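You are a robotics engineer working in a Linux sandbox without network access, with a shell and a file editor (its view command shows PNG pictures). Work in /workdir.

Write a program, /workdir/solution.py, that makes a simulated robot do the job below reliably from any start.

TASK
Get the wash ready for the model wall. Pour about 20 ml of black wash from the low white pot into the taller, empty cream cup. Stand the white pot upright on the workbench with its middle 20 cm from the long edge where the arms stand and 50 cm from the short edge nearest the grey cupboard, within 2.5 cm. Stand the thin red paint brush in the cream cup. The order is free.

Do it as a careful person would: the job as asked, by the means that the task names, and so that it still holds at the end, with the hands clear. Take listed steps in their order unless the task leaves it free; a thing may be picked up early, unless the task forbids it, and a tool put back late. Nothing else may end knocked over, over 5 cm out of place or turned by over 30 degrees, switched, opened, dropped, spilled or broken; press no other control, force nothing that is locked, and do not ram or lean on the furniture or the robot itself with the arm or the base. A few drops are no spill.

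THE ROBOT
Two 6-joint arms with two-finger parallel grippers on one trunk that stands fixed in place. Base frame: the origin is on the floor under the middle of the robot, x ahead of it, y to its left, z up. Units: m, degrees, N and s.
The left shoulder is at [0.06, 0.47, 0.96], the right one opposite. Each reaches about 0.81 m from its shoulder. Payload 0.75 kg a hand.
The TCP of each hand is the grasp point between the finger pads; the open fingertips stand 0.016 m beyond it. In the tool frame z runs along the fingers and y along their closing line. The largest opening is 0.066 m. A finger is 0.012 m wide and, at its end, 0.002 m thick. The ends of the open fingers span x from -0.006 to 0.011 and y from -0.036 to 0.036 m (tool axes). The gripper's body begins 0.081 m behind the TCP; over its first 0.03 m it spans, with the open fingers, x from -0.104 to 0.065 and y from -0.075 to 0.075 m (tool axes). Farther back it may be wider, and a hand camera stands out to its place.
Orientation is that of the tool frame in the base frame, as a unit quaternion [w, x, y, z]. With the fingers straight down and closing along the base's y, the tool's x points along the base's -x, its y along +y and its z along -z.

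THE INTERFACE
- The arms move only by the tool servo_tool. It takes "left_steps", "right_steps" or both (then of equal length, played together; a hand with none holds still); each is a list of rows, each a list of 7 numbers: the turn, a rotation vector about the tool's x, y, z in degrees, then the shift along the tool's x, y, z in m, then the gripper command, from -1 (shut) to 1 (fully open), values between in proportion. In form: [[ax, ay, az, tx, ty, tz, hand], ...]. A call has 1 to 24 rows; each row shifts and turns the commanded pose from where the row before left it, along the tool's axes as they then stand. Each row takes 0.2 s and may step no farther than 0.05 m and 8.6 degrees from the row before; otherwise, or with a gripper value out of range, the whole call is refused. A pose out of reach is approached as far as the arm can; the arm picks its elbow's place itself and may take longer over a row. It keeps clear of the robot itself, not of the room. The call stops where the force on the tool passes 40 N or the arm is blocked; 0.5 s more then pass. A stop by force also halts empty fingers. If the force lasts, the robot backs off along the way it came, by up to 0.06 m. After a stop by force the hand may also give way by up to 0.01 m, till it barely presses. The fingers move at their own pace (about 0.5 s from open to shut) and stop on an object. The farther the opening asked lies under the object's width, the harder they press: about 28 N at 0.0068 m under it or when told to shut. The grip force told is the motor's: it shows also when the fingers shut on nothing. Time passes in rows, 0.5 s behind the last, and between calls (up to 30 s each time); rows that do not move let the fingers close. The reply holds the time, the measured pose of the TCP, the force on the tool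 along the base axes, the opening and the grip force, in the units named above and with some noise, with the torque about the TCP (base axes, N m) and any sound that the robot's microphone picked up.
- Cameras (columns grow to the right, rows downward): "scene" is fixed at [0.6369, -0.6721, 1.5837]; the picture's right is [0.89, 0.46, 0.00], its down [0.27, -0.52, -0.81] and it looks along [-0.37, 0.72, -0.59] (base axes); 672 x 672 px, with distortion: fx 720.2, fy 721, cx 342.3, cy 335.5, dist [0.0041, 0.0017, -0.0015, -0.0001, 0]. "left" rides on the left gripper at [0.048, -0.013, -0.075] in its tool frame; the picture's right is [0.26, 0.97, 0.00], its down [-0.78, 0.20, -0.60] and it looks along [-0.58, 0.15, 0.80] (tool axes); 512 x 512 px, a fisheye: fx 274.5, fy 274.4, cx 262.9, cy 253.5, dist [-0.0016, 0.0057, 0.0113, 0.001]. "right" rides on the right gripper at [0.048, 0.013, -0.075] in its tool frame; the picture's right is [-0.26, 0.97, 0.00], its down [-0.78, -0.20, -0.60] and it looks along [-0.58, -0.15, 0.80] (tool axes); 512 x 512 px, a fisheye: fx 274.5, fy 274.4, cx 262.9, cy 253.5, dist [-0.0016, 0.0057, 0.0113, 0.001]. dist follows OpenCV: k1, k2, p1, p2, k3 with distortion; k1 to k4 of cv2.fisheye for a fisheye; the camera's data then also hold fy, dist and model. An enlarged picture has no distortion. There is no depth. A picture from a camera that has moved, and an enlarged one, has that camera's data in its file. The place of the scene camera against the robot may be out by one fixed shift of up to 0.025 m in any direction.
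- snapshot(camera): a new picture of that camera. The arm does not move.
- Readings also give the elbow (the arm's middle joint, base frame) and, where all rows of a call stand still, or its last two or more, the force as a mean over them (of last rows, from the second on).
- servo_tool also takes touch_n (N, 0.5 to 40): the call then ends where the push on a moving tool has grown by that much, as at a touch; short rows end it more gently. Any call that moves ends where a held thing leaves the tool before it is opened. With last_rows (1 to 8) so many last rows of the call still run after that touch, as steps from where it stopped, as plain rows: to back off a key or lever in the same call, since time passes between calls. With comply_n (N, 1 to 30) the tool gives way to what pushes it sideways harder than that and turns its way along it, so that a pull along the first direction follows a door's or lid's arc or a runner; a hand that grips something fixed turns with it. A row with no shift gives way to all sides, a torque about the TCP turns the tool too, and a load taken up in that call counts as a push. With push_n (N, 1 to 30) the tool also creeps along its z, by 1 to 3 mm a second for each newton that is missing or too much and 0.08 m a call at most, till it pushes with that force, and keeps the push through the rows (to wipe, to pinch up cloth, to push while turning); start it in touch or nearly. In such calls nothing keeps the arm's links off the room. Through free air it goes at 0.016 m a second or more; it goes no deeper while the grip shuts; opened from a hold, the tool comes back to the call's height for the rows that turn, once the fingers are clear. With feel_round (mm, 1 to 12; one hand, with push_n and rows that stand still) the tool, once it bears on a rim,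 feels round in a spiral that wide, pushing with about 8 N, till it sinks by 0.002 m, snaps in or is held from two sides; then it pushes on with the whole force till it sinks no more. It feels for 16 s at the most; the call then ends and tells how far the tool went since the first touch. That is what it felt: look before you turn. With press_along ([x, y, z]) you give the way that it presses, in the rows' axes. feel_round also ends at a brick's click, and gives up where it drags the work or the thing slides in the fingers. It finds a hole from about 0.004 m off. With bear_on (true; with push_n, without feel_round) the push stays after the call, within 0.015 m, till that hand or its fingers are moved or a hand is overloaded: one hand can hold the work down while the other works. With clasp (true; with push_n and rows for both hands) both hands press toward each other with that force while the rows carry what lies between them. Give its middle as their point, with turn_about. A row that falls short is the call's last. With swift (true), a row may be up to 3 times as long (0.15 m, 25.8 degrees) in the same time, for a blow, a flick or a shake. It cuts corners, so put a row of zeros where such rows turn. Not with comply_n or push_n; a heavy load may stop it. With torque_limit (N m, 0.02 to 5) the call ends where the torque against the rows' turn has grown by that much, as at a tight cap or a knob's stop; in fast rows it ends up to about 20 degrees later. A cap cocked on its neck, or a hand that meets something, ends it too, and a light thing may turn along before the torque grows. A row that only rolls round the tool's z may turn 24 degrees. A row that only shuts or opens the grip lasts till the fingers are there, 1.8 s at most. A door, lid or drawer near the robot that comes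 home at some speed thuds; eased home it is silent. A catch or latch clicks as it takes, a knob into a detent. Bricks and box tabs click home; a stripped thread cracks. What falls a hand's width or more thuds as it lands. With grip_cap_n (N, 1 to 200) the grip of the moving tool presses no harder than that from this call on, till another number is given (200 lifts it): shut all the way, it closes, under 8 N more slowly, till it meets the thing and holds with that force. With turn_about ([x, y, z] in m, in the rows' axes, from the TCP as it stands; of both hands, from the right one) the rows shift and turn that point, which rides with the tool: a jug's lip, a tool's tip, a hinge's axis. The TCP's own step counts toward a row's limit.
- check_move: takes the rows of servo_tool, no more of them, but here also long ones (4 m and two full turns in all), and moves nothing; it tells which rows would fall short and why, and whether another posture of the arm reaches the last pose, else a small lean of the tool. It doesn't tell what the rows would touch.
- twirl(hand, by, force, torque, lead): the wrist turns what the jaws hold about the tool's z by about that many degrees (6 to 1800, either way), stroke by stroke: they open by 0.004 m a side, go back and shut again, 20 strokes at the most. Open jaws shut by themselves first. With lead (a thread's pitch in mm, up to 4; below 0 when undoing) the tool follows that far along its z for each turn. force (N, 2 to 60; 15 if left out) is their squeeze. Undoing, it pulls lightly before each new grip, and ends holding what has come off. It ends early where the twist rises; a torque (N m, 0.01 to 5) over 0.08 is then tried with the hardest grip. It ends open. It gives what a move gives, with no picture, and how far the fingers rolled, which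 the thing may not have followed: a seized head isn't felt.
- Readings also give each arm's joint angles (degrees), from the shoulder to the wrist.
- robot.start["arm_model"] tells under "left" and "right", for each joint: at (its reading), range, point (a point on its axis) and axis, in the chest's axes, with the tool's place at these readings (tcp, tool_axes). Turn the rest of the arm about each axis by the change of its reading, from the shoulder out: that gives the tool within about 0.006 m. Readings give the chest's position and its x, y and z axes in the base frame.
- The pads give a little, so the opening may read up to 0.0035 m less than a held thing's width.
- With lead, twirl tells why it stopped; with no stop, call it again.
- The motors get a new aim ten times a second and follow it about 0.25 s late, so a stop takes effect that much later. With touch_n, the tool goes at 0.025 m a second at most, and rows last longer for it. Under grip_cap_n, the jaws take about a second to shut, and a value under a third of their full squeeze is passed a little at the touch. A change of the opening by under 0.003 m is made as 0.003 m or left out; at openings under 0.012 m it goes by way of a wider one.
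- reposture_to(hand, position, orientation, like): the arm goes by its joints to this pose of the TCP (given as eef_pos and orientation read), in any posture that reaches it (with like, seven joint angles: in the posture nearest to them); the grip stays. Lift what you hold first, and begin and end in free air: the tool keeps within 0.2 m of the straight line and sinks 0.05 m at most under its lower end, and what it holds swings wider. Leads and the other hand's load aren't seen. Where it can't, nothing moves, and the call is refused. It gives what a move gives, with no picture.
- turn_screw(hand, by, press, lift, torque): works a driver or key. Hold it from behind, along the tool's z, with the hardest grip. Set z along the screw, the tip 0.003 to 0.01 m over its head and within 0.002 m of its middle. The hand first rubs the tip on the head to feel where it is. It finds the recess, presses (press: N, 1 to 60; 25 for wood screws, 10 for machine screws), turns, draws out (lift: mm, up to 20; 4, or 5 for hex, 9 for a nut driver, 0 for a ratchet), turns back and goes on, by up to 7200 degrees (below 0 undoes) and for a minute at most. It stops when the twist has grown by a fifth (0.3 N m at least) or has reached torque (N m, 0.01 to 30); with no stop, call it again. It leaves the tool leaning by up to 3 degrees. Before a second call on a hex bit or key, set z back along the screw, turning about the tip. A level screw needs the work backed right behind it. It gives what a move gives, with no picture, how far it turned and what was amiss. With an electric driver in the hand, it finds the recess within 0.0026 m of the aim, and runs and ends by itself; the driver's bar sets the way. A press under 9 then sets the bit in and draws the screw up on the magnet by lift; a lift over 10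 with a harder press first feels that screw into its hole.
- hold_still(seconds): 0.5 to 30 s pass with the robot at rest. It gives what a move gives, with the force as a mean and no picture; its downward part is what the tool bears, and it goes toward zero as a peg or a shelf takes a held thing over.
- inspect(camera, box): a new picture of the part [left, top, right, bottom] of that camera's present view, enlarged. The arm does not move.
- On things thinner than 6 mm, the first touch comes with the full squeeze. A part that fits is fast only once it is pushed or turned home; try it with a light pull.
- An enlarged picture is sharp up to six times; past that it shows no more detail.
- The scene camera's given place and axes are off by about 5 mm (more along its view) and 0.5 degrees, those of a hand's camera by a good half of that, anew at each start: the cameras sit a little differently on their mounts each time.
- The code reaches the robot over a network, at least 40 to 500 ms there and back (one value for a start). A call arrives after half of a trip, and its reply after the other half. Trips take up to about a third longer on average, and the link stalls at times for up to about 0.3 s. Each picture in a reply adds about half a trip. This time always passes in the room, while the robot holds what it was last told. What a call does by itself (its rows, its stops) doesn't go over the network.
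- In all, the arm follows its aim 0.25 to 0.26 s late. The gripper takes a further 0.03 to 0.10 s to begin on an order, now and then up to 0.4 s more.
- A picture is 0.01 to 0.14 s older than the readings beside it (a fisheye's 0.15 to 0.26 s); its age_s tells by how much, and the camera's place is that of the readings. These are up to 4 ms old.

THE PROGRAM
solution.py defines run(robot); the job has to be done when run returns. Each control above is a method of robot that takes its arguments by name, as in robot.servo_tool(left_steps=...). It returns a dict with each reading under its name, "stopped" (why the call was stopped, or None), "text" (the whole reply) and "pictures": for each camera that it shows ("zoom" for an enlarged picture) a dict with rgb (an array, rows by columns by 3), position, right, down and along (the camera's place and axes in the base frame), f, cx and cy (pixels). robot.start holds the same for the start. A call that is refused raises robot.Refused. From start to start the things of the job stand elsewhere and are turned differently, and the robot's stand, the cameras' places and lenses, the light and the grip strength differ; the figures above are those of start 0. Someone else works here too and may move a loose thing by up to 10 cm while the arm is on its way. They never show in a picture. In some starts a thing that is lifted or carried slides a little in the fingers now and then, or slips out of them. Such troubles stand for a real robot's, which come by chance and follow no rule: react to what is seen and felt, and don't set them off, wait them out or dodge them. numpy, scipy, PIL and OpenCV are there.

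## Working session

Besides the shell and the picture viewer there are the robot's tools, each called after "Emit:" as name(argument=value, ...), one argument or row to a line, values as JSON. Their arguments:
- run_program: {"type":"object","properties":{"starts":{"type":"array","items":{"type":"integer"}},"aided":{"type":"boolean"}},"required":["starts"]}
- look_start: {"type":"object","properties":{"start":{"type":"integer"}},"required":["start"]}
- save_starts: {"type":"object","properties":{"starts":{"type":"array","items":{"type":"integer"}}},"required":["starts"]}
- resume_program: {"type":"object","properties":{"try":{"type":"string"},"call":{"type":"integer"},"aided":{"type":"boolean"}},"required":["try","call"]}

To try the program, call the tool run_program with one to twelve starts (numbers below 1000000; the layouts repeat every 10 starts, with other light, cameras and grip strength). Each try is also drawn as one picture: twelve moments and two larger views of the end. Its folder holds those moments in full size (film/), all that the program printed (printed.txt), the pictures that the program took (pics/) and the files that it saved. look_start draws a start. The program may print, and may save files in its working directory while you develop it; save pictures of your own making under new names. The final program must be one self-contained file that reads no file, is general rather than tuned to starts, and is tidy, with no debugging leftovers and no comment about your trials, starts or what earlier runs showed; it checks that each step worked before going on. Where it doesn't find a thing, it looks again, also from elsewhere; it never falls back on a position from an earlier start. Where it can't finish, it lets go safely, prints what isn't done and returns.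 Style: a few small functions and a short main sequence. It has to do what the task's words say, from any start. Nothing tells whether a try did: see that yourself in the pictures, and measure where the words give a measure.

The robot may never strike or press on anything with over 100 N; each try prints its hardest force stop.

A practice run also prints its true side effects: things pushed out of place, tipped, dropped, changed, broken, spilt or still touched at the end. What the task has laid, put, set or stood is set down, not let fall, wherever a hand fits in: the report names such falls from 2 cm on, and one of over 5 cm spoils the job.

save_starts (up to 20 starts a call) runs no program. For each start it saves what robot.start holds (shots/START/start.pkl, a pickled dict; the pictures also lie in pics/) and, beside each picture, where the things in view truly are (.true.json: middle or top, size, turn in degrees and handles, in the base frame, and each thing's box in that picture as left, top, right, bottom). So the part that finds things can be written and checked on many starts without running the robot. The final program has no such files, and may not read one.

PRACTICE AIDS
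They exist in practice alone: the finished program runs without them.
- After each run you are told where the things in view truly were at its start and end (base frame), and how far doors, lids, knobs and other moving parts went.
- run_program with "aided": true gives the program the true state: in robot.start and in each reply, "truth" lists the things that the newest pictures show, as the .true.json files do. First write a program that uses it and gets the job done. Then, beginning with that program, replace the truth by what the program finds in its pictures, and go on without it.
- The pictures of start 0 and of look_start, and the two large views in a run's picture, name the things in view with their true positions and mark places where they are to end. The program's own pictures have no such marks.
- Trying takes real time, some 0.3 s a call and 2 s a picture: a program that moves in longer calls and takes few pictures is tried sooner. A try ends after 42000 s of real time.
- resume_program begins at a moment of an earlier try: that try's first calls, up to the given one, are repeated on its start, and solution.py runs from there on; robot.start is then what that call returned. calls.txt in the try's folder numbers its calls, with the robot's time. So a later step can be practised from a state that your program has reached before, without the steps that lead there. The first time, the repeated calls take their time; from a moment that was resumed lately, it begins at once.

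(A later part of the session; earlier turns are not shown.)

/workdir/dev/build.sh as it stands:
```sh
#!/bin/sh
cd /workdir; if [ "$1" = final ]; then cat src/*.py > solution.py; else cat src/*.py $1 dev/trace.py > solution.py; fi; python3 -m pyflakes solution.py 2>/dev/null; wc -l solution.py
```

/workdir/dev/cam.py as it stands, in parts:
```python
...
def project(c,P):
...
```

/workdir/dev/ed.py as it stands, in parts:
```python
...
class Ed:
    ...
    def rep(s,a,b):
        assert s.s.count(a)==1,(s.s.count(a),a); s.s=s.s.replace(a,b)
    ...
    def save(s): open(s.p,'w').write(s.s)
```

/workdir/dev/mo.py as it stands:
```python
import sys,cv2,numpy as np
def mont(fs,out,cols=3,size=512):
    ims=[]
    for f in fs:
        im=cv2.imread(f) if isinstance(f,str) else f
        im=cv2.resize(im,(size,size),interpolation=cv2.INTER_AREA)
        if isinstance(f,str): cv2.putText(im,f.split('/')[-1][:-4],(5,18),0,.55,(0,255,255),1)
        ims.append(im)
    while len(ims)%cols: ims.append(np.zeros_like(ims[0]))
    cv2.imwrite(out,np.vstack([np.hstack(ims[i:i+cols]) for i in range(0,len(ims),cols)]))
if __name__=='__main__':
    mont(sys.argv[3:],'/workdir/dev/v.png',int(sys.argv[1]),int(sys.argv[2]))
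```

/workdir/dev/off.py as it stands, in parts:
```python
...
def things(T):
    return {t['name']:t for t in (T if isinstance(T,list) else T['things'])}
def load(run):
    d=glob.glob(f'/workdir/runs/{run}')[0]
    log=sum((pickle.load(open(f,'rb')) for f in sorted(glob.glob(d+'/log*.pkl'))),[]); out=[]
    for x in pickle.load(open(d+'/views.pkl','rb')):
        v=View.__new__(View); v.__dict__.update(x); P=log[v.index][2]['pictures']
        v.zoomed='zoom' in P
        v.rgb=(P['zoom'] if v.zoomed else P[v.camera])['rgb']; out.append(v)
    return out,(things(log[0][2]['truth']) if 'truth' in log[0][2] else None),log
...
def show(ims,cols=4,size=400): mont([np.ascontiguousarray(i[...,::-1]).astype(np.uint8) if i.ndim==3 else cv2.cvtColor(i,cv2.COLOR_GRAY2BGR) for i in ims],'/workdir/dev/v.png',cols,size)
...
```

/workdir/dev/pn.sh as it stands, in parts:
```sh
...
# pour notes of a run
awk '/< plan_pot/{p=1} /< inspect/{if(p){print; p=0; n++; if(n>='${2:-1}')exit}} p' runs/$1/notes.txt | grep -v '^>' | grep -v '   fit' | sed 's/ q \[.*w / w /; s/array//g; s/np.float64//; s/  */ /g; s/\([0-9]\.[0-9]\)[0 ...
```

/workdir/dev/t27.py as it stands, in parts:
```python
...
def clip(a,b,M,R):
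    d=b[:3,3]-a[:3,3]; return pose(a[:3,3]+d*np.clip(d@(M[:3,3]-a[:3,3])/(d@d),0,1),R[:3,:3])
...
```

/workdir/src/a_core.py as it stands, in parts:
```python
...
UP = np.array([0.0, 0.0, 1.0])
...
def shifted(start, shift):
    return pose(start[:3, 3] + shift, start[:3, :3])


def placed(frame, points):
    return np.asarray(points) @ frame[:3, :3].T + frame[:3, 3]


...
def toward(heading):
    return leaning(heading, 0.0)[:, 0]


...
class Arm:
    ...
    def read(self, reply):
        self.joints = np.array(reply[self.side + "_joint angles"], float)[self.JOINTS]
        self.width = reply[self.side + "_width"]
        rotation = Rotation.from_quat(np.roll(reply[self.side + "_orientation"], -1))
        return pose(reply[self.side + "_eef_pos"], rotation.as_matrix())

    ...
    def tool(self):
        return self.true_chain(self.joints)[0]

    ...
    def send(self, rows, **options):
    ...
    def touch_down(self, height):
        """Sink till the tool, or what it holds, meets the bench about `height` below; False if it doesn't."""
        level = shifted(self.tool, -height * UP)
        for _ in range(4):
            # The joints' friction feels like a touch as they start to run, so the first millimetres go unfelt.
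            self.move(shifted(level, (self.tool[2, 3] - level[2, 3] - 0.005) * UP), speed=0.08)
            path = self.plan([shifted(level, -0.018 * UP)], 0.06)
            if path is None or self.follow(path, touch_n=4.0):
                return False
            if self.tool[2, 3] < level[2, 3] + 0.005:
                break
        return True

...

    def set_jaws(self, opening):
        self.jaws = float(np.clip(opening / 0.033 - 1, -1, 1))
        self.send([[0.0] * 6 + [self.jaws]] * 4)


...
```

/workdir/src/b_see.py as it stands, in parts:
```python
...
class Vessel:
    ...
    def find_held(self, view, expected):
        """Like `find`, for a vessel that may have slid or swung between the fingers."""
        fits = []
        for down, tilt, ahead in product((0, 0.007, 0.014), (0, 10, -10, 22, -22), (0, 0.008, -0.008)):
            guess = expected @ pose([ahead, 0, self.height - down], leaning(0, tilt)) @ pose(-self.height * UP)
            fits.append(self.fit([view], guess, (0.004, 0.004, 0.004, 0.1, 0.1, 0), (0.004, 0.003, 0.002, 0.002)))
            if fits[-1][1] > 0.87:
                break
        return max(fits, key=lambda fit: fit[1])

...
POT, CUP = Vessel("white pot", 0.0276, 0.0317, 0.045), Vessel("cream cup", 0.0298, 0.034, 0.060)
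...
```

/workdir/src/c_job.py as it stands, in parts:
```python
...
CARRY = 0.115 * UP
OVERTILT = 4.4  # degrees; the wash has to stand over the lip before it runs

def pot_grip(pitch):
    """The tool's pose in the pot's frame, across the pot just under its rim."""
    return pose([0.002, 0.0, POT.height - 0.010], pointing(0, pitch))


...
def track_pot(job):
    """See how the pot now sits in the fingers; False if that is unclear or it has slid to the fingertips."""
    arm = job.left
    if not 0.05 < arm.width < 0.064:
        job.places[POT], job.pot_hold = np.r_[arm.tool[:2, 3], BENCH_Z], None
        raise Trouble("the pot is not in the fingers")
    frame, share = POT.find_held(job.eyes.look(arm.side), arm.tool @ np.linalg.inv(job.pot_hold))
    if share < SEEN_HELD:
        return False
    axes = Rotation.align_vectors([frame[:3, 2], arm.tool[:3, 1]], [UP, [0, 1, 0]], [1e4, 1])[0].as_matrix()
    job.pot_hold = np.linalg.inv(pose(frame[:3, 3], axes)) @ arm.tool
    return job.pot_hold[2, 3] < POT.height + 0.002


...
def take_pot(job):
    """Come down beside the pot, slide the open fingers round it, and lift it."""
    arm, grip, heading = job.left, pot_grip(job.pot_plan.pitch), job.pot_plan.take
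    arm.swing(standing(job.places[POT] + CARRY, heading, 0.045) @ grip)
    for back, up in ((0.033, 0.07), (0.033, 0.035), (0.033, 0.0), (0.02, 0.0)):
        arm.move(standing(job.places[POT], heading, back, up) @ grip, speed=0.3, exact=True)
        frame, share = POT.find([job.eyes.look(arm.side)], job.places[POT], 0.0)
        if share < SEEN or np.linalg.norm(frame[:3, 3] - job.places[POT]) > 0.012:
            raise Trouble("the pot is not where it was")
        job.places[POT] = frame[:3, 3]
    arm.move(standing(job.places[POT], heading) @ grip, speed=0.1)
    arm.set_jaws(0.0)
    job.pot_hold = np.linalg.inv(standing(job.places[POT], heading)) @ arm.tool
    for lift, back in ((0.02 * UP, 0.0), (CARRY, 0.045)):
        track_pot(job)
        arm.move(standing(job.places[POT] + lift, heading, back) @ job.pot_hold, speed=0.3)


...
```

```bash
cd /workdir && cat > dev/w.py <<'E'
import sys,re,glob
for run in sys.argv[1:]:
  for f in sorted(glob.glob(f'/workdir/runs/{run}_start*/notes.txt')):
    out=[];last=None
    for l in open(f):
        if l.startswith('< plan_pot'): out.append('P'+re.search(r'array\(\[ *([\d.]+)',l).group(1)[:2])
        if l.startswith('READY'): out.append('|R|')
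        if l.startswith('< track_pot'):
            v=re.findall(r'-?\d+\.\d*',l.split('s (',1)[1]); out.append('z%.0f'%float(v[2])+('' if 'True' in l else '!'))
        m=re.match(r' mv \d+ left .* w ([\d.]+)',l)
        if m:
            w=float(m.group(1))
            if .05<w<.064 and w!=last: out.append('[%.1f]'%(w*1000)); last=w
    print(f.split('/')[-2][-7:],' '.join(out))
E
python3 dev/w.py 021 023 025
```

```text
start40 P30 z37! [57.7] z37! [57.5] z37! z37! z37! |R| z37! [56.4] z30! z31! P30 z38! [57.5] z38! z38! z38! z39! |R| z38! z38! [56.6] z30!
start41 P30 z34! [58.1] z33! z34! z35! z34! |R| [57.9] z34! z35! z35!
start42 P30 P30 P30 P30 P30 P30 P30 P30
start43 P40 z37! [57.9] z36! z36! z36! z37! z38! P20 z37! [58.2] z37! z36! z38! z37! |R| z37! z38! z38! P20 z36! z36! z35! z36! z35! |R| z36! z36! z36!
start44 P40 P40 P40 P40 P40 P40 P40 P40
start45 P20 z29! [56.7] z29! z29! z29! z29! |R| [56.5] z29! z29! z28! P20 z37! [58.7] z37! z36! z37! z36! |R| z37! z38! z37!
start46 P40 z35! [58.3] z36! z35! z35! z35! |R| z35! z36! z36!
start47 P40 P40 P40 P40 P40 P40 z36! [57.6] z36! [56.6] z36! [55.0] z35! z36!
start48 P30 z35! [57.6] z35! z35! z35! z36! |R| z35! z35! [57.4] z35!
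start49 P40 z36! [58.1] z36! z36! z37! z37! |R| [57.0] z35! [56.1] z31! z34! P20 z35! [57.0] z35! z35! [56.1] z30! z31! |R| z31! z31! z31!
start50 P10 z35! [59.0] z33! z34! z34! z34! |R| z35! z34! z34!
start51 P20 z33! [58.1] z34! [58.3] z34! [58.1] z34! [57.6] z33! |R| [57.5] z33! z33! z33!
start52 P30 z35! [58.1] z34! z35! z35! z35! |R| z35! z35! z35!
start53 P40 z34! [58.1] z34! z34! z34! z34! |R| [58.0] z34! z34! z34!
start54 P30 z36! [57.8] z36! z37! z36! z36! |R| z36! [56.8] z32! z32!
start55 P20 z35! [58.0] z35! [57.4] z32! [57.6] z34! z33! |R| z34! z33! z34!
start56 P30 z33! [58.7] z32! z33! [58.5] z32! z32! |R| z32! z33! z33!
start57 P40 z34! [58.0] z34! z34! z34! z33! |R| z34! z33! z34!
start58 P20 z38! [57.8] z38! z37! z37! z37! |R| [57.7] [57.6] z37! z37! z37!
start59 P30 z34! [58.8] z34! z35! [58.1] z33! z33! |R| [57.8] [56.4] z28! z28! z28!
start70 P10 z35 [57.7] z34 z35 z34 z35 |R| z34 z34 z35 [57.3]
start71 P20 z35 [60.8] z44 z46 z46 z45 |R| [60.5] z45 z46 z46
start72 P20 z34 [57.5] z33 z33 z34 z34 |R| [57.3] z34 z33 z35 [57.5]
start73 P40 z35 [59.2] z48! z45 z47! z47! z47! z47! z47 P20 z36 [57.8] z36 [57.7] z36 z36 z36 |R| [57.6] z36 z36 z37 [57.5]
start74 P30 z36 [58.6] z35 z35 z36 z41! z41! z36 z35 z36 P10 z35 [58.1] z34 z35 z35 z35 |R| [57.8] z34 z35 z35 P10 z35 z35 z35 z35 z36
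start75 P20 z35 [57.5] z35 z36 z36 z35 |R| [57.3] z36 z35 z35
start76 P30 z34 [57.6] z34 z35 z34 z35 |R| z35 z35 z36
start77 P30 z36 [58.2] z37 z39 [57.8] z36 z36 |R| [55.0] z36! z36! z36! z36! z36! z36! z36! z36! z36!
start78 P30 z34 [58.1] z34 [57.6] z33 [57.2] z31 z32 |R| z31 z31 z32
start79 P30 z35 P30 z35 [58.4] z35 [57.6] z34 z34 z34 |R| [56.8] [56.0] z34! [55.2] z34! z34!
```

```bash
cd /workdir && cat dev/off.py dev/t34.py dev/t35.py dev/t15.py; cat runs/025_start77/printed.txt
```

```text
import pickle,glob,os,sys,numpy as np,cv2
np.set_printoptions(suppress=True,precision=4,linewidth=200)
for _f in sorted(glob.glob('/workdir/src/*.py')): exec(compile(open(_f).read(),_f,'exec'))
sys.path.insert(0,'/workdir/dev')
from mo import mont
def things(T):
    return {t['name']:t for t in (T if isinstance(T,list) else T['things'])}
def load(run):
    d=glob.glob(f'/workdir/runs/{run}')[0]
    log=sum((pickle.load(open(f,'rb')) for f in sorted(glob.glob(d+'/log*.pkl'))),[]); out=[]
    for x in pickle.load(open(d+'/views.pkl','rb')):
        v=View.__new__(View); v.__dict__.update(x); P=log[v.index][2]['pictures']
        v.zoomed='zoom' in P
        v.rgb=(P['zoom'] if v.zoomed else P[v.camera])['rgb']; out.append(v)
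    return out,(things(log[0][2]['truth']) if 'truth' in log[0][2] else None),log
class Fake:
    class Refused(Exception): pass
    def __init__(s,log): s.log=log; s.i=0; s.start=log[0][2]
    def __getattr__(s,n):
        def c(**k):
            s.i+=1; assert s.log[s.i][0]==n,(s.i,n,s.log[s.i][0]); return s.log[s.i][2]
        return c
def show(ims,cols=4,size=400): mont([np.ascontiguousarray(i[...,::-1]).astype(np.uint8) if i.ndim==3 else cv2.cvtColor(i,cv2.COLOR_GRAY2BGR) for i in ims],'/workdir/dev/v.png',cols,size)
def over(v,ves,frame,extra=None,size=400,pad=.7):
    px=v.project(placed(frame,ves.shape)); m=(px.max(0)+px.min(0))/2; h=np.ptp(px,axis=0).max()*pad; k=size/2/h
    im=cv2.warpAffine(v.rgb,np.array([[k,0,(h-m[0])*k],[0,k,(h-m[1])*k]]),(size,size),flags=cv2.INTER_CUBIC)
    f=lambda p:((p-m+h)*k)
    for p in np.vstack([cv2.convexHull(f(px).astype(np.float32))[:,0],f(px[-72:])]): cv2.circle(im,tuple((p*4).astype(int).tolist()),4,(255,0,0),-1,16,2)
    if extra is not None:
        for p in f(v.project(extra)): cv2.circle(im,tuple((p*4).astype(int).tolist()),4,(0,255,0),-1,16,2)
    return im
exec(open('dev/off.py').read())
V,T,log=load(sys.argv[1]); ims=[]
for v in V:
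    if v.index in map(int,sys.argv[2:]):
        t=things(log[v.index][2]['truth']).get('wash pot'); 
        print(v.index,t['centre'],t.get('tilt'),'tool',v.tool[:3,3].round(3),'pitch %.1f'%np.degrees(np.arccos(-v.tool[2,2])))
        ims.append(v.rgb)
show(ims,3,420)
exec(open('dev/off.py').read())
import re
rng=np.random.default_rng(int(sys.argv[1][-1]))
ALL=[]; _f=Vessel.fit
Vessel.fit=lambda *a:(ALL.append(_f(*a)),ALL[-1])[1]
for run in sys.argv[1:]:
    R=[]; V,T,log=load(run); N=open(f'runs/{run}/notes.txt').read()
    for m in re.finditer(r'fit white pot (\d+) [^\n]*\n< track_pot \S+ \(array\((\[.*?\])\), array\((\[.*?\])\)',N):
        i=int(m[1]); v=next(v for v in V if v.index==i); hold=pose(np.array(eval(m[2]))/1000,turn(np.radians(eval(m[3])))@pointing(0))
        f0=v.tool@np.linalg.inv(hold); out=[]
        for k in range(3 if '63' not in run else 1):
            a,t,d=(0,0,0) if k==0 else (rng.uniform(-.01,.01),rng.uniform(-22,22),rng.uniform(-.002,.018))
            ex=f0@np.linalg.inv(pose([a,0,.045-d],leaning(0,t))@pose(-.045*UP)); t0=time.time()
            f,s=POT.find_held(v,ex); e=np.linalg.norm(placed(f,.03*UP)-placed(f0,.03*UP))*1000; ang=np.degrees(np.arccos(min(1,f[:3,2]@f0[:3,2])))
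            if e>1.5 or ang>1.5 : out.append('(%.0f %.0f %.0f) %.2f e%.0f a%.1f %.0fs'%(a*1000,t,d*1000,s,e,ang,time.time()-t0))
        ref=f if '63' in run else f0; E=np.array([np.linalg.norm(placed(a[0],POT.shape).reshape(2,-1,3).mean(1)-placed(ref,POT.shape).reshape(2,-1,3).mean(1),axis=1).max() for a in ALL]); S=np.array([a[1] for a in ALL]); ALL.clear(); R.append('%.2f/%.2f'%(S[E<.004].max(initial=0),S[E>.004].max(initial=0)))
        if '63' in run: t=things(log[i][2]['truth'])['wash pot']; out.append(f"true {t['tilt']} got %.1f dz %.0f"%(np.degrees(np.arccos(f[2,2])),1000*(placed(f,.0225*UP)[2]-t['centre'][2])))
        if out: print(run[-2:],i,*out)
    print(run[-2:],*R)
exec(open('dev/off.py').read())
for s in map(int,sys.argv[2:]):
    log=load(f'{sys.argv[1]}_start{s}')[2]; last={}; out=[]
    for i,(n,k,r) in enumerate(log):
        if 'truth' not in r or not r.get('pictures'): continue
        T=r['truth']; T=T if isinstance(T,list) else T['things']
        for t in T:
            nm=t['name']
            if nm in('lid','wash pot','foam offcut') or 'centre' not in t or sum(x['name']==nm for x in T)>1: continue
            m=np.array(t['centre'])
            if nm in last and np.linalg.norm(m-last[nm][1])>.0012 and (nm!='red paint brush' or m[2]<.9): out.append(f"{nm[:12]} {last[nm][0]}-{i} {(m-last[nm][1] if 'red' not in nm else m).round(3).tolist()}"+(f" {t.get('yaw')}" if 'red' in nm else ''))
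            last[nm]=(i,m)
    print(s,'; '.join(out))
cup 0.0; pot 35.8; FAULT potslide; pour_wash: the pot did not meet the bench
pour_wash: the pot did not meet the bench
cup 20.5; pot 13.4; pot 13.5; cup 19.6; 
```

```bash
cd /workdir && OMP_NUM_THREADS=1 python3 dev/t34.py 025_start77 82 83 87 127 128 130 2>&1 | tail; python3 - <<'E'
exec(open('/workdir/dev/off.py').read())
V,T,log=load('025_start77')
for i in (64,70,81,84,85): print(i,log[i][0],{k:v for k,v in log[i][2].items() if k.startswith('left') or k in('sound','sounds')})
print(log[84][2]['text'][:1500])
E
```

```text
82 [0.4, 0.161, 0.961] 38 tool [0.399 0.152 0.971] pitch 10.6
83 [0.4, 0.161, 0.961] 38 tool [0.399 0.152 0.971] pitch 10.6
87 [0.404, 0.174, 1.013] 5 tool [0.409 0.175 1.011] pitch 27.8
127 [0.504, 0.195, 0.883] 0 tool [0.37  0.149 1.023] pitch 32.9
128 [0.504, 0.195, 0.883] 0 tool [0.37  0.149 1.023] pitch 32.9
130 [0.504, 0.195, 0.883] 0 tool [0.484 0.214 1.009] pitch 33.0
64 servo_tool {'left_eef_pos': [0.6671, 0.2016, 0.8982], 'left_orientation': [0.242, 0.084, 0.966, -0.043], 'left_ft_force': [-24.1, 9.6, -0.2], 'left_mean force': [-17.5, 7.66, 0.21], 'left_moment': [-0.1, -0.39, -0.04], 'left_width': 0.058, 'left_grasp_force': 32.4, 'left_joint angles': [25.3, 51.3, 0.0, 43.9, -5.7, 56.9, 17.2], 'left_elbow': [0.305, 0.3542, 1.101], "left joints allow a turn about the tool's z of": [190.0, -150.0]}
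70 snapshot {}
81 servo_tool {'left_eef_pos': [0.3972, 0.1566, 0.9756], 'left_orientation': [-0.058, 0.827, 0.555, 0.07], 'left_ft_force': [1.0, -1.1, 4.5], 'left_moment': [-0.13, 0.1, 0.0], 'left_width': 0.0578, 'left_grasp_force': 30.5, 'left_joint angles': [46.8, 24.8, 0.0, 72.0, -9.0, 88.6, -64.8], 'left_elbow': [0.183, 0.339, 1.2071], "left joints allow a turn about the tool's z of": [110.0, -240.0]}
84 servo_tool {'left_eef_pos': [0.397, 0.158, 0.9749], 'left_orientation': [-0.06, 0.824, 0.559, 0.074], 'left_ft_force': [15.8, -19.4, 4.4], 'left_moment': [0.36, 0.17, 0.13], 'left_width': 0.055, 'left_grasp_force': 30.1, 'left_joint angles': [46.9, 24.7, 0.0, 72.4, -9.5, 88.4, -64.2], 'left_elbow': [0.182, 0.339, 1.2079], "left joints allow a turn about the tool's z of": [110.0, -240.0]}
85 hold_still {'left_eef_pos': [0.3968, 0.1578, 0.9748], 'left_orientation': [-0.059, 0.825, 0.557, 0.072], 'left_ft_force': [12.2, -12.5, 0.8], 'left_mean force': [11.39, -13.18, 0.63], 'left_moment': [0.13, -0.01, 0.01], 'left_width': 0.055, 'left_grasp_force': 29.7, 'left_joint angles': [46.9, 24.7, 0.0, 72.4, -9.3, 88.5, -64.3], 'left_elbow': [0.1831, 0.3389, 1.2079]}
clock: 200.1
left_eef_pos: [0.397, 0.158, 0.9749]
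left_orientation: [-0.06, 0.824, 0.559, 0.074]
left_ft_force: [15.8, -19.4, 4.4]
left_moment: [0.36, 0.17, 0.13]
left_width: 0.055
left_grasp_force: 30.1
left_joint angles: [46.9, 24.7, 0.0, 72.4, -9.5, 88.4, -64.2]
left_elbow: [0.182, 0.339, 1.2079]
right_eef_pos: [0.2764, -0.4049, 1.1417]
right_orientation: [0.355, -0.521, 0.749, 0.206]
right_ft_force: [8.8, -0.8, 4.9]
right_moment: [-0.24, -0.13, -0.32]
right_width: 0.0659
right_grasp_force: 0.0
right_joint angles: [-24.6, -36.3, 0.0, 119.2, 48.6, 94.3, -89.1]
right_elbow: [-0.058, -0.4159, 1.237]
left joints allow a turn about the tool's z of: [110.0, -240.0]
chest position: [-0.0001, -0.0002, 0.96]
chest axes: [[1.0, 0.0, 0.0], [0.0, 1.0, 0.0], [0.0, 0.0, 1.0]]
```

View /workdir/dev/v.png

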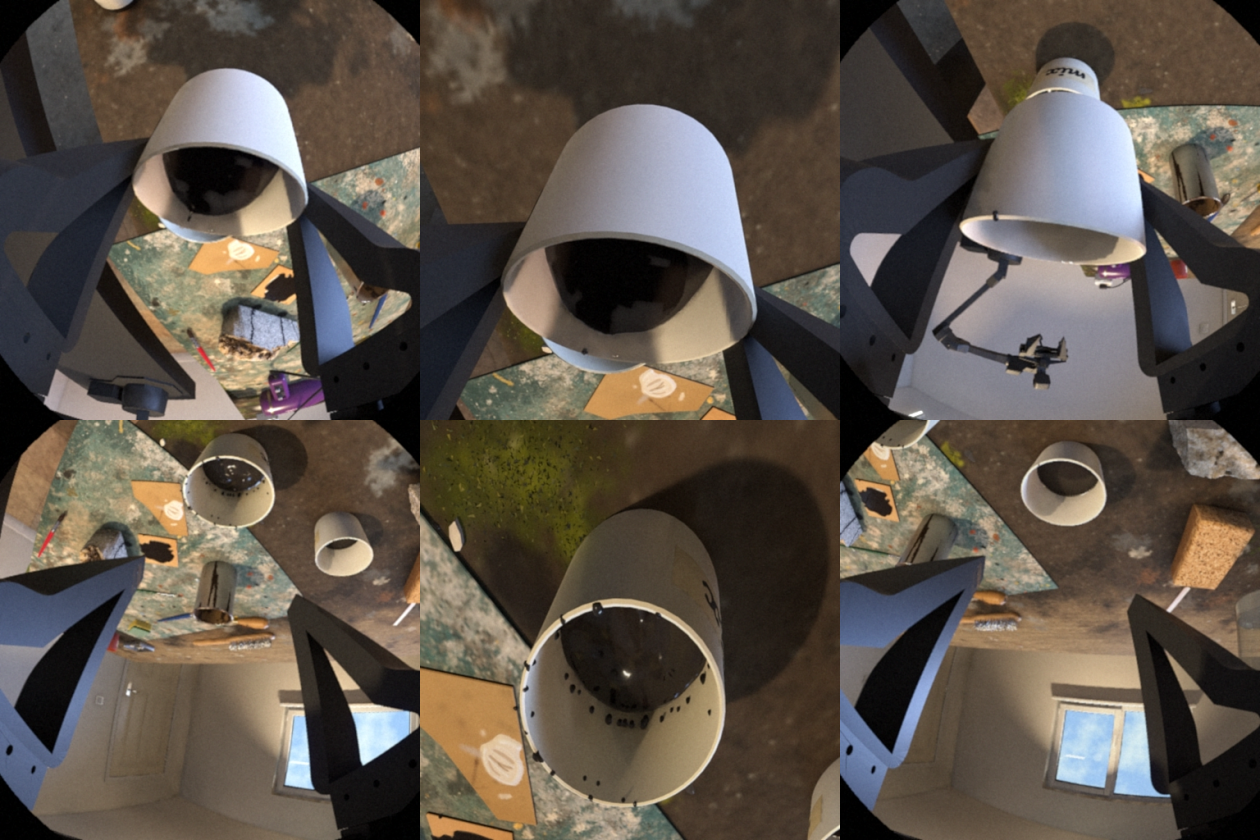

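```bash
cd /workdir && cat > dev/t36.py <<'E'
exec(open('/workdir/dev/off.py').read())
import re
ims=[]
for s in sys.argv[2:]:
    run=f'{sys.argv[1]}_start{s}'
    V,T,log=load(run); N=open(f'/workdir/runs/{run}/notes.txt').read()
    a=N.index('READY'); head=float(re.findall(r'< plan_pot \S+ \(array\(\[(.*?)\]',N[:a])[-1].split(',')[3])
    m=list(re.finditer(r'fit cream cup (\d+) \[(.*?)\][^\n]*\n< inspect',N[a:]))[0]
    v=next(v for v in V if v.index==int(m[1])); c=np.array(m[2].split(),float)
    im=v.rgb.copy(); p=v.project(c+.06*UP+np.outer([.036,.05],toward(head))).astype(int)
    cv2.arrowedLine(im,tuple(p[0].tolist()),tuple(p[1].tolist()),(255,0,0),2); cv2.putText(im,s,(10,30),0,1,(255,255,0),2); ims.append(im)
show(ims,5,330)
E
OMP_NUM_THREADS=1 python3 dev/t36.py 025 70 71 72 73 74 75 76 77 78 79
```

```text
(no output)
```

View /workdir/dev/v.png

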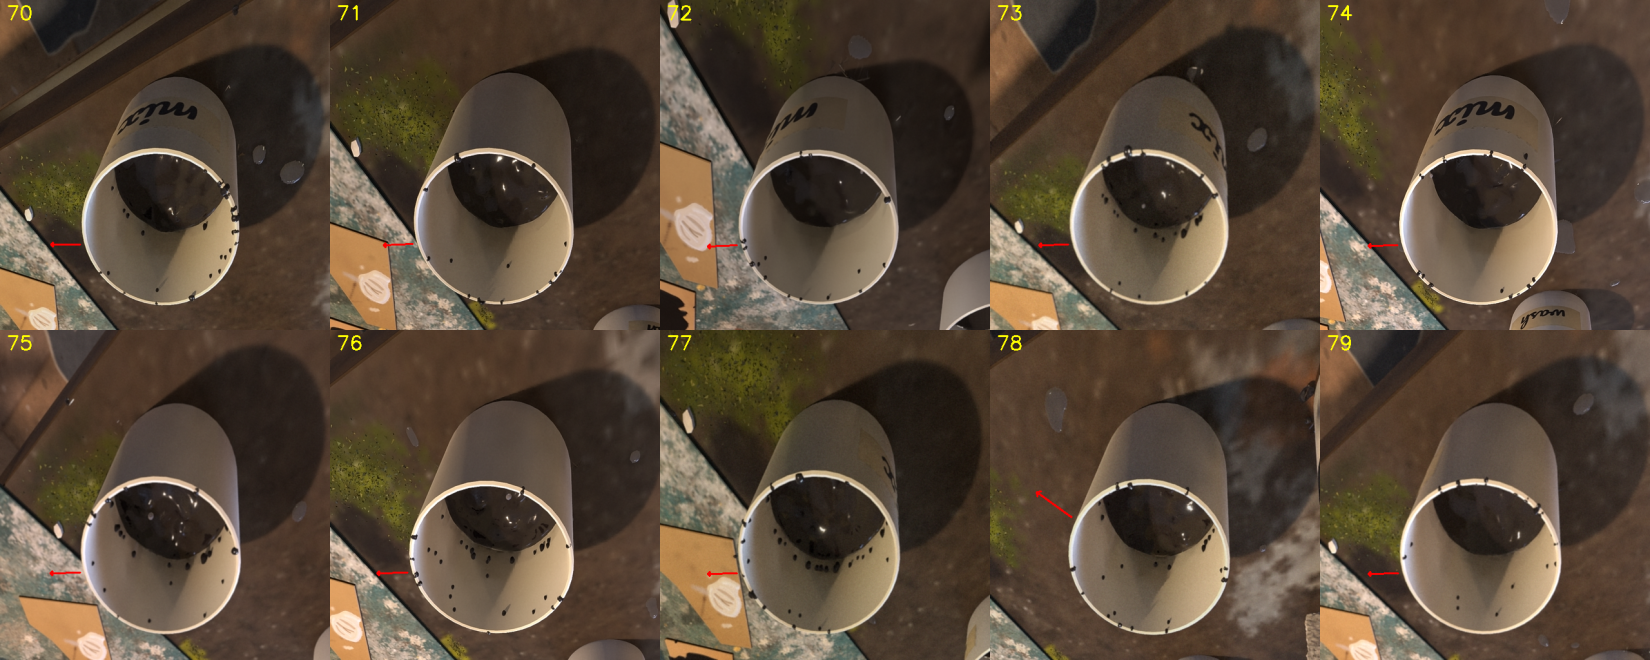

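```bash
cd /workdir && cp -r src dev/src_v3 && cat dev/ed.py && python3 - <<'E'
exec(open('/workdir/dev/ed.py').read())
e=Ed('a_core.py')
e.rep('''    def set_jaws(self, opening):
        self.jaws = float(np.clip(opening / 0.033 - 1, -1, 1))
        self.send([[0.0] * 6 + [self.jaws]] * 4)''','''    def set_jaws(self, opening, squeeze=200.0):
        self.jaws = float(np.clip(opening / 0.033 - 1, -1, 1))
        self.send([[0.0] * 6 + [self.jaws]] * 4, grip_cap_n=squeeze)''')
e.rep("shifted(level, -0.018 * UP)","shifted(level, -0.025 * UP)")
e.save()
e=Ed('b_see.py')
e.rep("product((0, 0.007, 0.014), (0, 10, -10, 22, -22), (0, 0.008, -0.008))","product((0, 0.007, -0.007, 0.014, -0.014), (0, 10, -10, 22, -22), (0, 0.008, -0.008))")
e.save()
e=Ed('c_job.py')
e.rep('''OVERTILT = 4.4''','''POT_SQUEEZE = 9.0  # newtons; a hard grip presses a tapered pot up out of the fingers
OVERTILT = 4.4''')
e.rep('''    arm.set_jaws(0.0)
    job.pot_hold =''','''    arm.set_jaws(0.0, POT_SQUEEZE)
    job.pot_hold =''')
e.rep("False if that is unclear or it has slid to the fingertips.","False if that is unclear or it has slid too far.")
e.rep("return job.pot_hold[2, 3] < POT.height + 0.002","return POT.height / 2 < job.pot_hold[2, 3] < POT.height + 0.002")
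e.save()
E
cat > dev/t37.py <<'E'
exec(open('/workdir/dev/off.py').read())
for run,lo,hi in (('025_start77',79,113),('025_start79',80,100)):
    V,T,log=load(run)
    for v in V:
        if lo<=v.index<=hi and v.camera=='left' and not v.zoomed:
            t0=time.time(); f,s=POT.find_held(v,v.tool@np.linalg.inv(pot_grip(30))); t=things(log[v.index][2]['truth'])['wash pot']
            print(run,v.index,round(s,2),(np.linalg.inv(f)@v.tool)[:3,3]*1000,'tilt %.1f'%np.degrees(np.arccos(f[2,2])),t['tilt'],(placed(f,.0225*UP)-t['centre'])*1000,'%.1fs'%(time.time()-t0))
E
OMP_NUM_THREADS=1 python3 dev/t37.py
```

```text
import re
class Ed:
    def __init__(s,p): s.p='/workdir/src/'+p; s.s=open(s.p).read()
    def rep(s,a,b):
        assert s.s.count(a)==1,(s.s.count(a),a); s.s=s.s.replace(a,b)
    def func(s,name,new):
        m=re.search(r'^def %s\(.*?(?=^\n\n|\Z)'%name,s.s,re.S|re.M); s.s=s.s[:m.start()]+new.lstrip('\n')+s.s[m.end():]
    def meth(s,name,new):
        ms=list(re.finditer(r'^    def %s\(.*?(?=^\n    (?:def |@)|^\n\n|\Z)'%name,s.s,re.S|re.M)); assert len(ms)==1,name
        m=ms[0]; s.s=s.s[:m.start()]+new.lstrip('\n')+s.s[m.end()+(not new):]
    def save(s): open(s.p,'w').write(s.s)
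025_start77 79 0.96 [ 0.8036 -0.9301 36.1221] tilt 35.9 35 [ 3.1547 -0.6223 -0.7257] 0.0s
025_start77 82 0.92 [ 1.111  -0.8467 36.0985] tilt 38.6 38 [ 3.7312 -0.9826 -0.1002] 0.0s
025_start77 87 0.86 [-0.2468 -0.5195 19.6214] tilt 4.7 5 [4.9262 0.3076 0.8392] 5.9s
025_start77 91 0.94 [-0.     -0.8798 20.2842] tilt 4.3 5 [ 2.5661  1.0856 -1.6042] 4.6s
025_start77 94 0.94 [-0.4656 -0.7877 20.2609] tilt 4.6 5 [ 1.7409  1.9855 -1.4341] 5.0s
025_start77 99 0.96 [-0.1418 -0.6201 20.0411] tilt 4.3 5 [ 2.5561  0.8697 -2.0965] 4.9s
025_start77 101 0.91 [-0.6799 -0.6909 19.9717] tilt 3.9 4 [ 3.2399  0.6394 -0.8589] 5.0s
025_start77 103 0.95 [-0.6093 -0.708  19.9491] tilt 4.0 4 [ 1.7883  1.8218 -1.6508] 4.7s
025_start77 108 0.95 [-0.0015 -0.9307 20.1306] tilt 3.8 4 [ 2.1504  1.5491 -1.6735] 5.0s
025_start77 110 0.96 [-0.367  -0.7395 20.0732] tilt 4.2 4 [ 3.069   0.861  -1.6037] 5.0s
025_start77 113 0.96 [-0.1054 -0.305  20.1309] tilt 4.2 4 [ 2.1956  1.915  -1.9559] 4.8s
025_start79 81 0.7 [ 6.1026 -0.6708 36.3178] tilt 19.0 0 [-40.0839  12.3092 117.2146] 5.9s
025_start79 85 0.76 [-1.2471  1.8658 21.5373] tilt 13.8 0 [-31.5353  13.946   81.2386] 6.3s
025_start79 89 0.68 [ 7.1537  0.915  19.6792] tilt 6.2 0 [-40.222   17.9707  48.9615] 6.4s
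025_start79 92 0.66 [ 5.6514 -0.2871 36.0495] tilt 22.2 0 [-41.1748  20.4057  -0.5006] 6.0s
025_start79 94 0.71 [ 4.956   0.7391 23.9573] tilt 14.9 0 [-28.19    11.0409  10.2407] 6.2s
025_start79 97 0.93 [ 0.3418 -0.3171 35.4725] tilt 0.2 0 [-5.164  -1.5127 -3.199 ] 0.0s
025_start79 99 0.96 [ 0.3666 -0.0652 35.0341] tilt 0.6 1 [-4.704  -1.0248 -2.3303] 0.0s
```

```bash
cd /workdir && cat runs/025_start79/printed.txt; echo; awk '/< plan_pot/,/> find_brush/' runs/025_start79/notes.txt | grep -v "choose\|^>\|  fit" | sed 's/ q \[.*\] w/ w/; s/array//g; s/np.float64//g' | cut -c1-150 | head -90
```

```text
cup 0.0; pot 40.4; FAULT potlost; pour_wash: the pot is not in the fingers
cup 0.0; pot 40.4; cup 18.9; pot 16.1; pour_wash: the pot has lost 24 ml and the cup holds 19 ml
cup 18.3; pot 20.4; pot 20.4; cup 20.8; 
< plan_pot 1.2s (([  30.    ,  -30.3571,  -23.3962, -115.3856]), ([10.    , 41.0898, 63.0185]))
 mv 52 left 116.0 [0.59  0.156 1.001] err [-0.5 -3.3 -8.5] [ 0.7  0.6 -0.3] w 0.066
 mv 53 left 117.6 [0.599 0.151 0.963] err [-1.6 -2.1 -2. ] [-0.   0.2 -0.2] w 0.066
 mv 54 left 118.5 [0.601 0.152 0.965] err [ 0.1 -0.9 -0.1] [-0.2  0.  -0.1] w 0.066
 mv 56 left 120.6 [0.599 0.152 0.928] err [-1.3 -1.  -1.2] [-0.1  0.1 -0.1] w 0.066
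 mv 57 left 121.4 [0.6   0.153 0.928] err [-0.4 -0.3 -0.5] [ 0.1  0.4 -0. ] w 0.066
 mv 59 left 123.5 [0.602 0.151 0.896] err [ 1.4 -1.3  2. ] [-0.1 -0.2 -0. ] w 0.066
 mv 60 left 124.3 [0.6   0.152 0.892] err [ 0.1 -0.5 -1.3] [-0.  -0.1 -0. ] w 0.066
 mv 62 left 126.0 [0.612 0.147 0.893] err [ 0.7  0.8 -0.4] [-0.2 -0.3  0. ] w 0.066
 mv 64 left 128.8 [0.629 0.136 0.893] err [ 0.6  0.4 -0.5] [-0.2 -0.2 -0.1] w 0.066
< track_pot 0.1s (([ 0.7856,  0.2284, 35.0967]), ([ -0.1, -30.3,   0. ]), 'tilt', (0.2), np.True_)
FAULT potlost [0.6276 0.1355 0.9093]
 mv 69 left 135.7 [0.629 0.135 0.94 ] err [ 1.3  0.3 -0.6] [-0.   0.   0.5] w 0.066
 mv 70 left 137.5 [0.629 0.135 0.943] err [ 1.7 -1.  29.6] [-0.4  0.   0.8] w 0.0
 mv 71 left 138.5 [0.627 0.135 0.913] err [-1.  -1.4 -0.4] [-0.2  0.3 -0. ] w 0.0
TROUBLE track_pot the pot is not in the fingers
 mv 72 left 140.8 [0.599 0.152 1.022] err [-0.2  0.9  2.2] [-0.  -0.1  0.1] w 0.0
 mv 73 left 145.0 [0.274 0.402 1.142] err [-5.6  2.9  2. ] [ 0.6 -1.   0.4] w 0.0
 mv 75 right 147.6 [ 0.279 -0.402  1.141] err [-1.1 -2.2  1.3] [ 0.4 -0.4 -0. ] w 0.066
 mv 77 left 153.3 [0.376 0.149 1.031] err [-1.1  0.6  2.3] [-0.2 -0.7 -0.1] w 0.066
< inspect 0.2s ('cream cup', 0.0, ([0.3964, 0.1288, 0.8615]), None)
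 mv 80 left 157.5 [0.6   0.144 1.011] err [-2.1 -5.5 -0.8] [-0.2 -0.5 -0.5] w 0.066
< inspect 0.2s ('white pot', (40.36701705067624), ([0.6266, 0.1371, 0.8598]), None)
< plan_pot 1.2s (([  30.    ,  -30.4387,  -23.3962, -115.4103]), ([10.    , 41.1336, 63.0853]))
 mv 83 left 160.8 [0.588 0.155 1.005] err [-1.4 -3.7 -4.6] [ 0.1 -0.1 -0.4] w 0.066
 mv 84 left 162.4 [0.6   0.153 0.963] err [ 0.2  0.4 -1.4] [-0.1  0.2  0.2] w 0.066
 mv 86 left 164.6 [0.601 0.151 0.93 ] err [ 1.5 -1.7  1.4] [-0.  -0.1  0.1] w 0.066
 mv 87 left 165.4 [0.6   0.15  0.927] err [ 0.  -2.1 -2.4] [ 0.  0. -0.] w 0.066
 mv 88 left 166.2 [0.598 0.152 0.928] err [-1.6  0.1 -0.7] [0.1 0.1 0.1] w 0.066
 mv 90 left 168.4 [0.6   0.15  0.895] err [-0.1 -1.8  1.5] [-0.1 -0.2 -0. ] w 0.066
 mv 91 left 169.2 [0.599 0.152 0.893] err [-0.4 -0.3 -0.9] [ 0.1 -0.  -0. ] w 0.066
 mv 93 left 171.2 [0.609 0.146 0.893] err [-1.3  1.3  0.1] [ 0.3  0.3 -0. ] w 0.066
 mv 95 left 174.1 [0.627 0.135 0.893] err [-0.3  0.3  0.1] [ 0.2  0.4 -0.2] w 0.066
< track_pot 0.0s (([ 0.3551, -0.3283, 35.4569]), ([ -0.2, -29.6,   0.1]), 'tilt', (0.2), np.True_)
 mv 98 left 177.6 [0.626 0.137 0.908] err [-0.4  1.1 -5.2] [0.1 0.5 0.1] w 0.0584
< track_pot 0.0s (([ 0.3334, -0.0638, 35.0483]), ([ -0.3, -29.6,   0.1]), 'tilt', (0.6), np.True_)
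 mv 100 left 181.4 [0.587 0.159 1.009] err [-0.4 -0.   1.1] [ 0.1 -0.1  0. ] w 0.0576
< track_pot 0.1s (([ 2.273 ,  0.1125, 34.0524]), ([  0.5, -28.1,  -0.1]), 'tilt', (1.8), np.True_)
 mv 103 left 190.9 [0.41  0.163 1.015] err [-2.3 -0.3  4.4] [-0.4 -0.3 -0.4] w 0.0576
< track_pot 0.0s (([ 1.9343, -0.0804, 34.3282]), ([  0.9, -28.4,  -0.2]), 'tilt', (0.1), np.True_)
 mv 105 left 196.1 [0.408 0.154 0.978] err [-0.9 -0.9  2. ] [-0.2 -0.3 -0.2] w 0.0576
 mv 106 left 196.9 [0.409 0.155 0.979] err [ 0.5 -0.1  2.3] [-0.  -0.4 -0. ] w 0.0576
 mv 107 left 197.8 [0.409 0.155 0.977] err [0.3 0.2 0.6] [ 0.  -0.1  0.1] w 0.0576
< cup_stays 0.1s True
< track_pot 0.1s (([ 2.2037, -0.2255, 33.7623]), ([  0.6, -28. ,  -0.1]), 'tilt', (32.9), np.True_)
 mv 111 left 200.2 [0.408 0.154 0.97 ] err [-0.5 -0.6  0.3] [ 0.1 -0.1 -0.1] w 0.0576
READY 113 (([ 2.2037, -0.2255, 33.7623]), ([  0.6, -28. ,  -0.1]), 'tilt', (36.3))
 mv 114 left 205.7 [0.411 0.153 0.974] err [ 2.1 -1.4  4.7] [-0.2 -1.   0.1] w 0.0568
 mv 116 left 212.3 [0.419 0.173 1.012] err [0.  2.3 3.3] [-0.4 -0.4 -0. ] w 0.056
< track_pot 2.9s (([ 2.2037, -0.2255, 33.7623]), ([  0.6, -28. ,  -0.1]), 'tilt', (0.6), False)
 mv 119 left 225.0 [0.548 0.148 1.006] err [-1.1  0.1 -2.9] [-0.   0.4  0. ] w 0.0552
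 mv 120 left 225.8 [0.549 0.148 1.007] err [-0.1  0.1 -1.9] [0.1 0.2 0.1] w 0.0552
< track_pot 2.8s (([ 2.2037, -0.2255, 33.7623]), ([  0.6, -28. ,  -0.1]), 'tilt', (0.2), False)
 mv 122 left 231.4 [0.548 0.147 0.939] err [-1.5 -0.8  0.4] [-0.2 -0.3 -0.3] w 0.0552
< track_pot 2.7s (([ 2.2037, -0.2255, 33.7623]), ([  0.6, -28. ,  -0.1]), 'tilt', (0.4), False)
 mv 124 left 236.3 [0.551 0.146 0.909] err [ 1.3 -1.4 -0.4] [-0.  -0.2 -0.2] w 0.0552
 mv 125 left 237.5 [0.551 0.146 0.903] err [ 0.4 -0.3 -1.6] [-0.  -0.1 -0.1] w 0.0552
STOP 126 stopped in row 15 (left hand): the force on the tool changed by as much as was asked; the commanded pose now lies on the row's line, as far a
 mv 127 left 242.0 [0.552 0.146 0.883] err [ 1.3 -0.9  7.8] [-0.1 -0.4 -0.2] w 0.0552
 mv 129 left 245.5 [0.533 0.153 0.883] err [-0.4 -1.3 -7.8] [ 1.2  0.3 -0.4] w 0.066
 mv 130 left 247.7 [0.533 0.152 0.993] err [ 0.1 -0.6 -6.9] [ 0.3  0.5 -0.4] w 0.066
 mv 131 left 250.2 [0.379 0.148 1.03 ] err [ 2.3 -0.7  1.5] [-0.  -0.2  0. ] w 0.066
< inspect 0.3s ('cream cup', (18.87799360545373), ([0.396 , 0.1289, 0.8613]), None)
 mv 134 left 253.1 [0.525 0.164 1.002] err [ 0.9  0.  -9.7] [ 0.6  0.9 -0. ] w 0.066
< inspect 0.3s ('white pot', (16.05316360476349), ([0.5516, 0.1487, 0.8604]), None)
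 mv 137 left 255.0 [0.526 0.165 1.016] err [ 1.   0.4 -3.5] [0.4 0.2 0.1] w 0.066
 mv 138 left 258.6 [0.276 0.398 1.142] err [-4.1 -1.9  2.1] [ 1.2 -0.7  0.1] w 0.066
 mv 140 right 260.9 [ 0.281 -0.401  1.141] err [ 0.6 -1.9  1. ] [ 0.1 -0.3 -0.2] w 0.066
 mv 142 left 266.5 [0.377 0.15  1.025] err [ 0.3  1.8 -3.6] [ 0.4  0.4 -0. ] w 0.066
< inspect 0.3s ('cream cup', (18.266108390037395), ([0.3961, 0.129 , 0.8612]), None)
 mv 145 left 269.5 [0.531 0.167 1.007] err [ 2.5  2.6 -5.3] [0.7 0.2 0.2] w 0.066
< inspect 0.2s ('white pot', (20.406272451290363), ([0.5517, 0.1489, 0.8605]), None)
 mv 148 left 271.2 [0.533 0.167 1.018] err [ 2.4  0.7 -1.5] [0.2 0.1 0.3] w 0.066
 mv 149 left 274.8 [0.276 0.399 1.142] err [-3.7 -0.9  1.6] [ 1.1 -1.1  0.2] w 0.066
 mv 151 right 277.1 [ 0.28  -0.399  1.139] err [ 0.2 -0.  -0.5] [-0.1 -0.  -0.1] w 0.066
 mv 153 left 282.1 [0.524 0.165 1.005] err [-4.4  0.7 -7.2] [ 0.4  0.7 -0.2] w 0.066
< inspect 0.2s ('white pot', (20.3508025524766), ([0.5518, 0.1488, 0.8605]), None)
 mv 156 left 283.8 [0.522 0.164 1.013] err [-2.  -0.8 -7. ] [ 0.8  0.8 -0.1] w 0.066
 mv 157 left 287.6 [0.276 0.4   1.145] err [-4.1 -0.1  4.5] [ 0.8 -1.4  0.2] w 0.066
 mv 159 right 289.8 [ 0.276 -0.398  1.139] err [-3.8  1.8 -0.6] [0.3 0.6 0.8] w 0.066
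 mv 161 left 294.8 [0.371 0.202 1.123] err [ 1.1  0.7 -1.1] [-0.1  0.1 -0.3] w 0.066
 mv 163 left 298.6 [0.324 0.156 1.123] err [-0.5  0.4 -0.7] [-0.1  0.2 -0.1] w 0.066
 mv 165 left 304.2 [0.279 0.4   1.142] err [-1.4  0.9  2.4] [ 0.9 -1.2  0.2] w 0.066
< brush_stands 0.1s False
```

```bash
cd /workdir && printf '\n\nstand_brush = lambda job: None\n' > dev/nobrush.py && dev/build.sh dev/nobrush.py
```

```text
1119 solution.py
```

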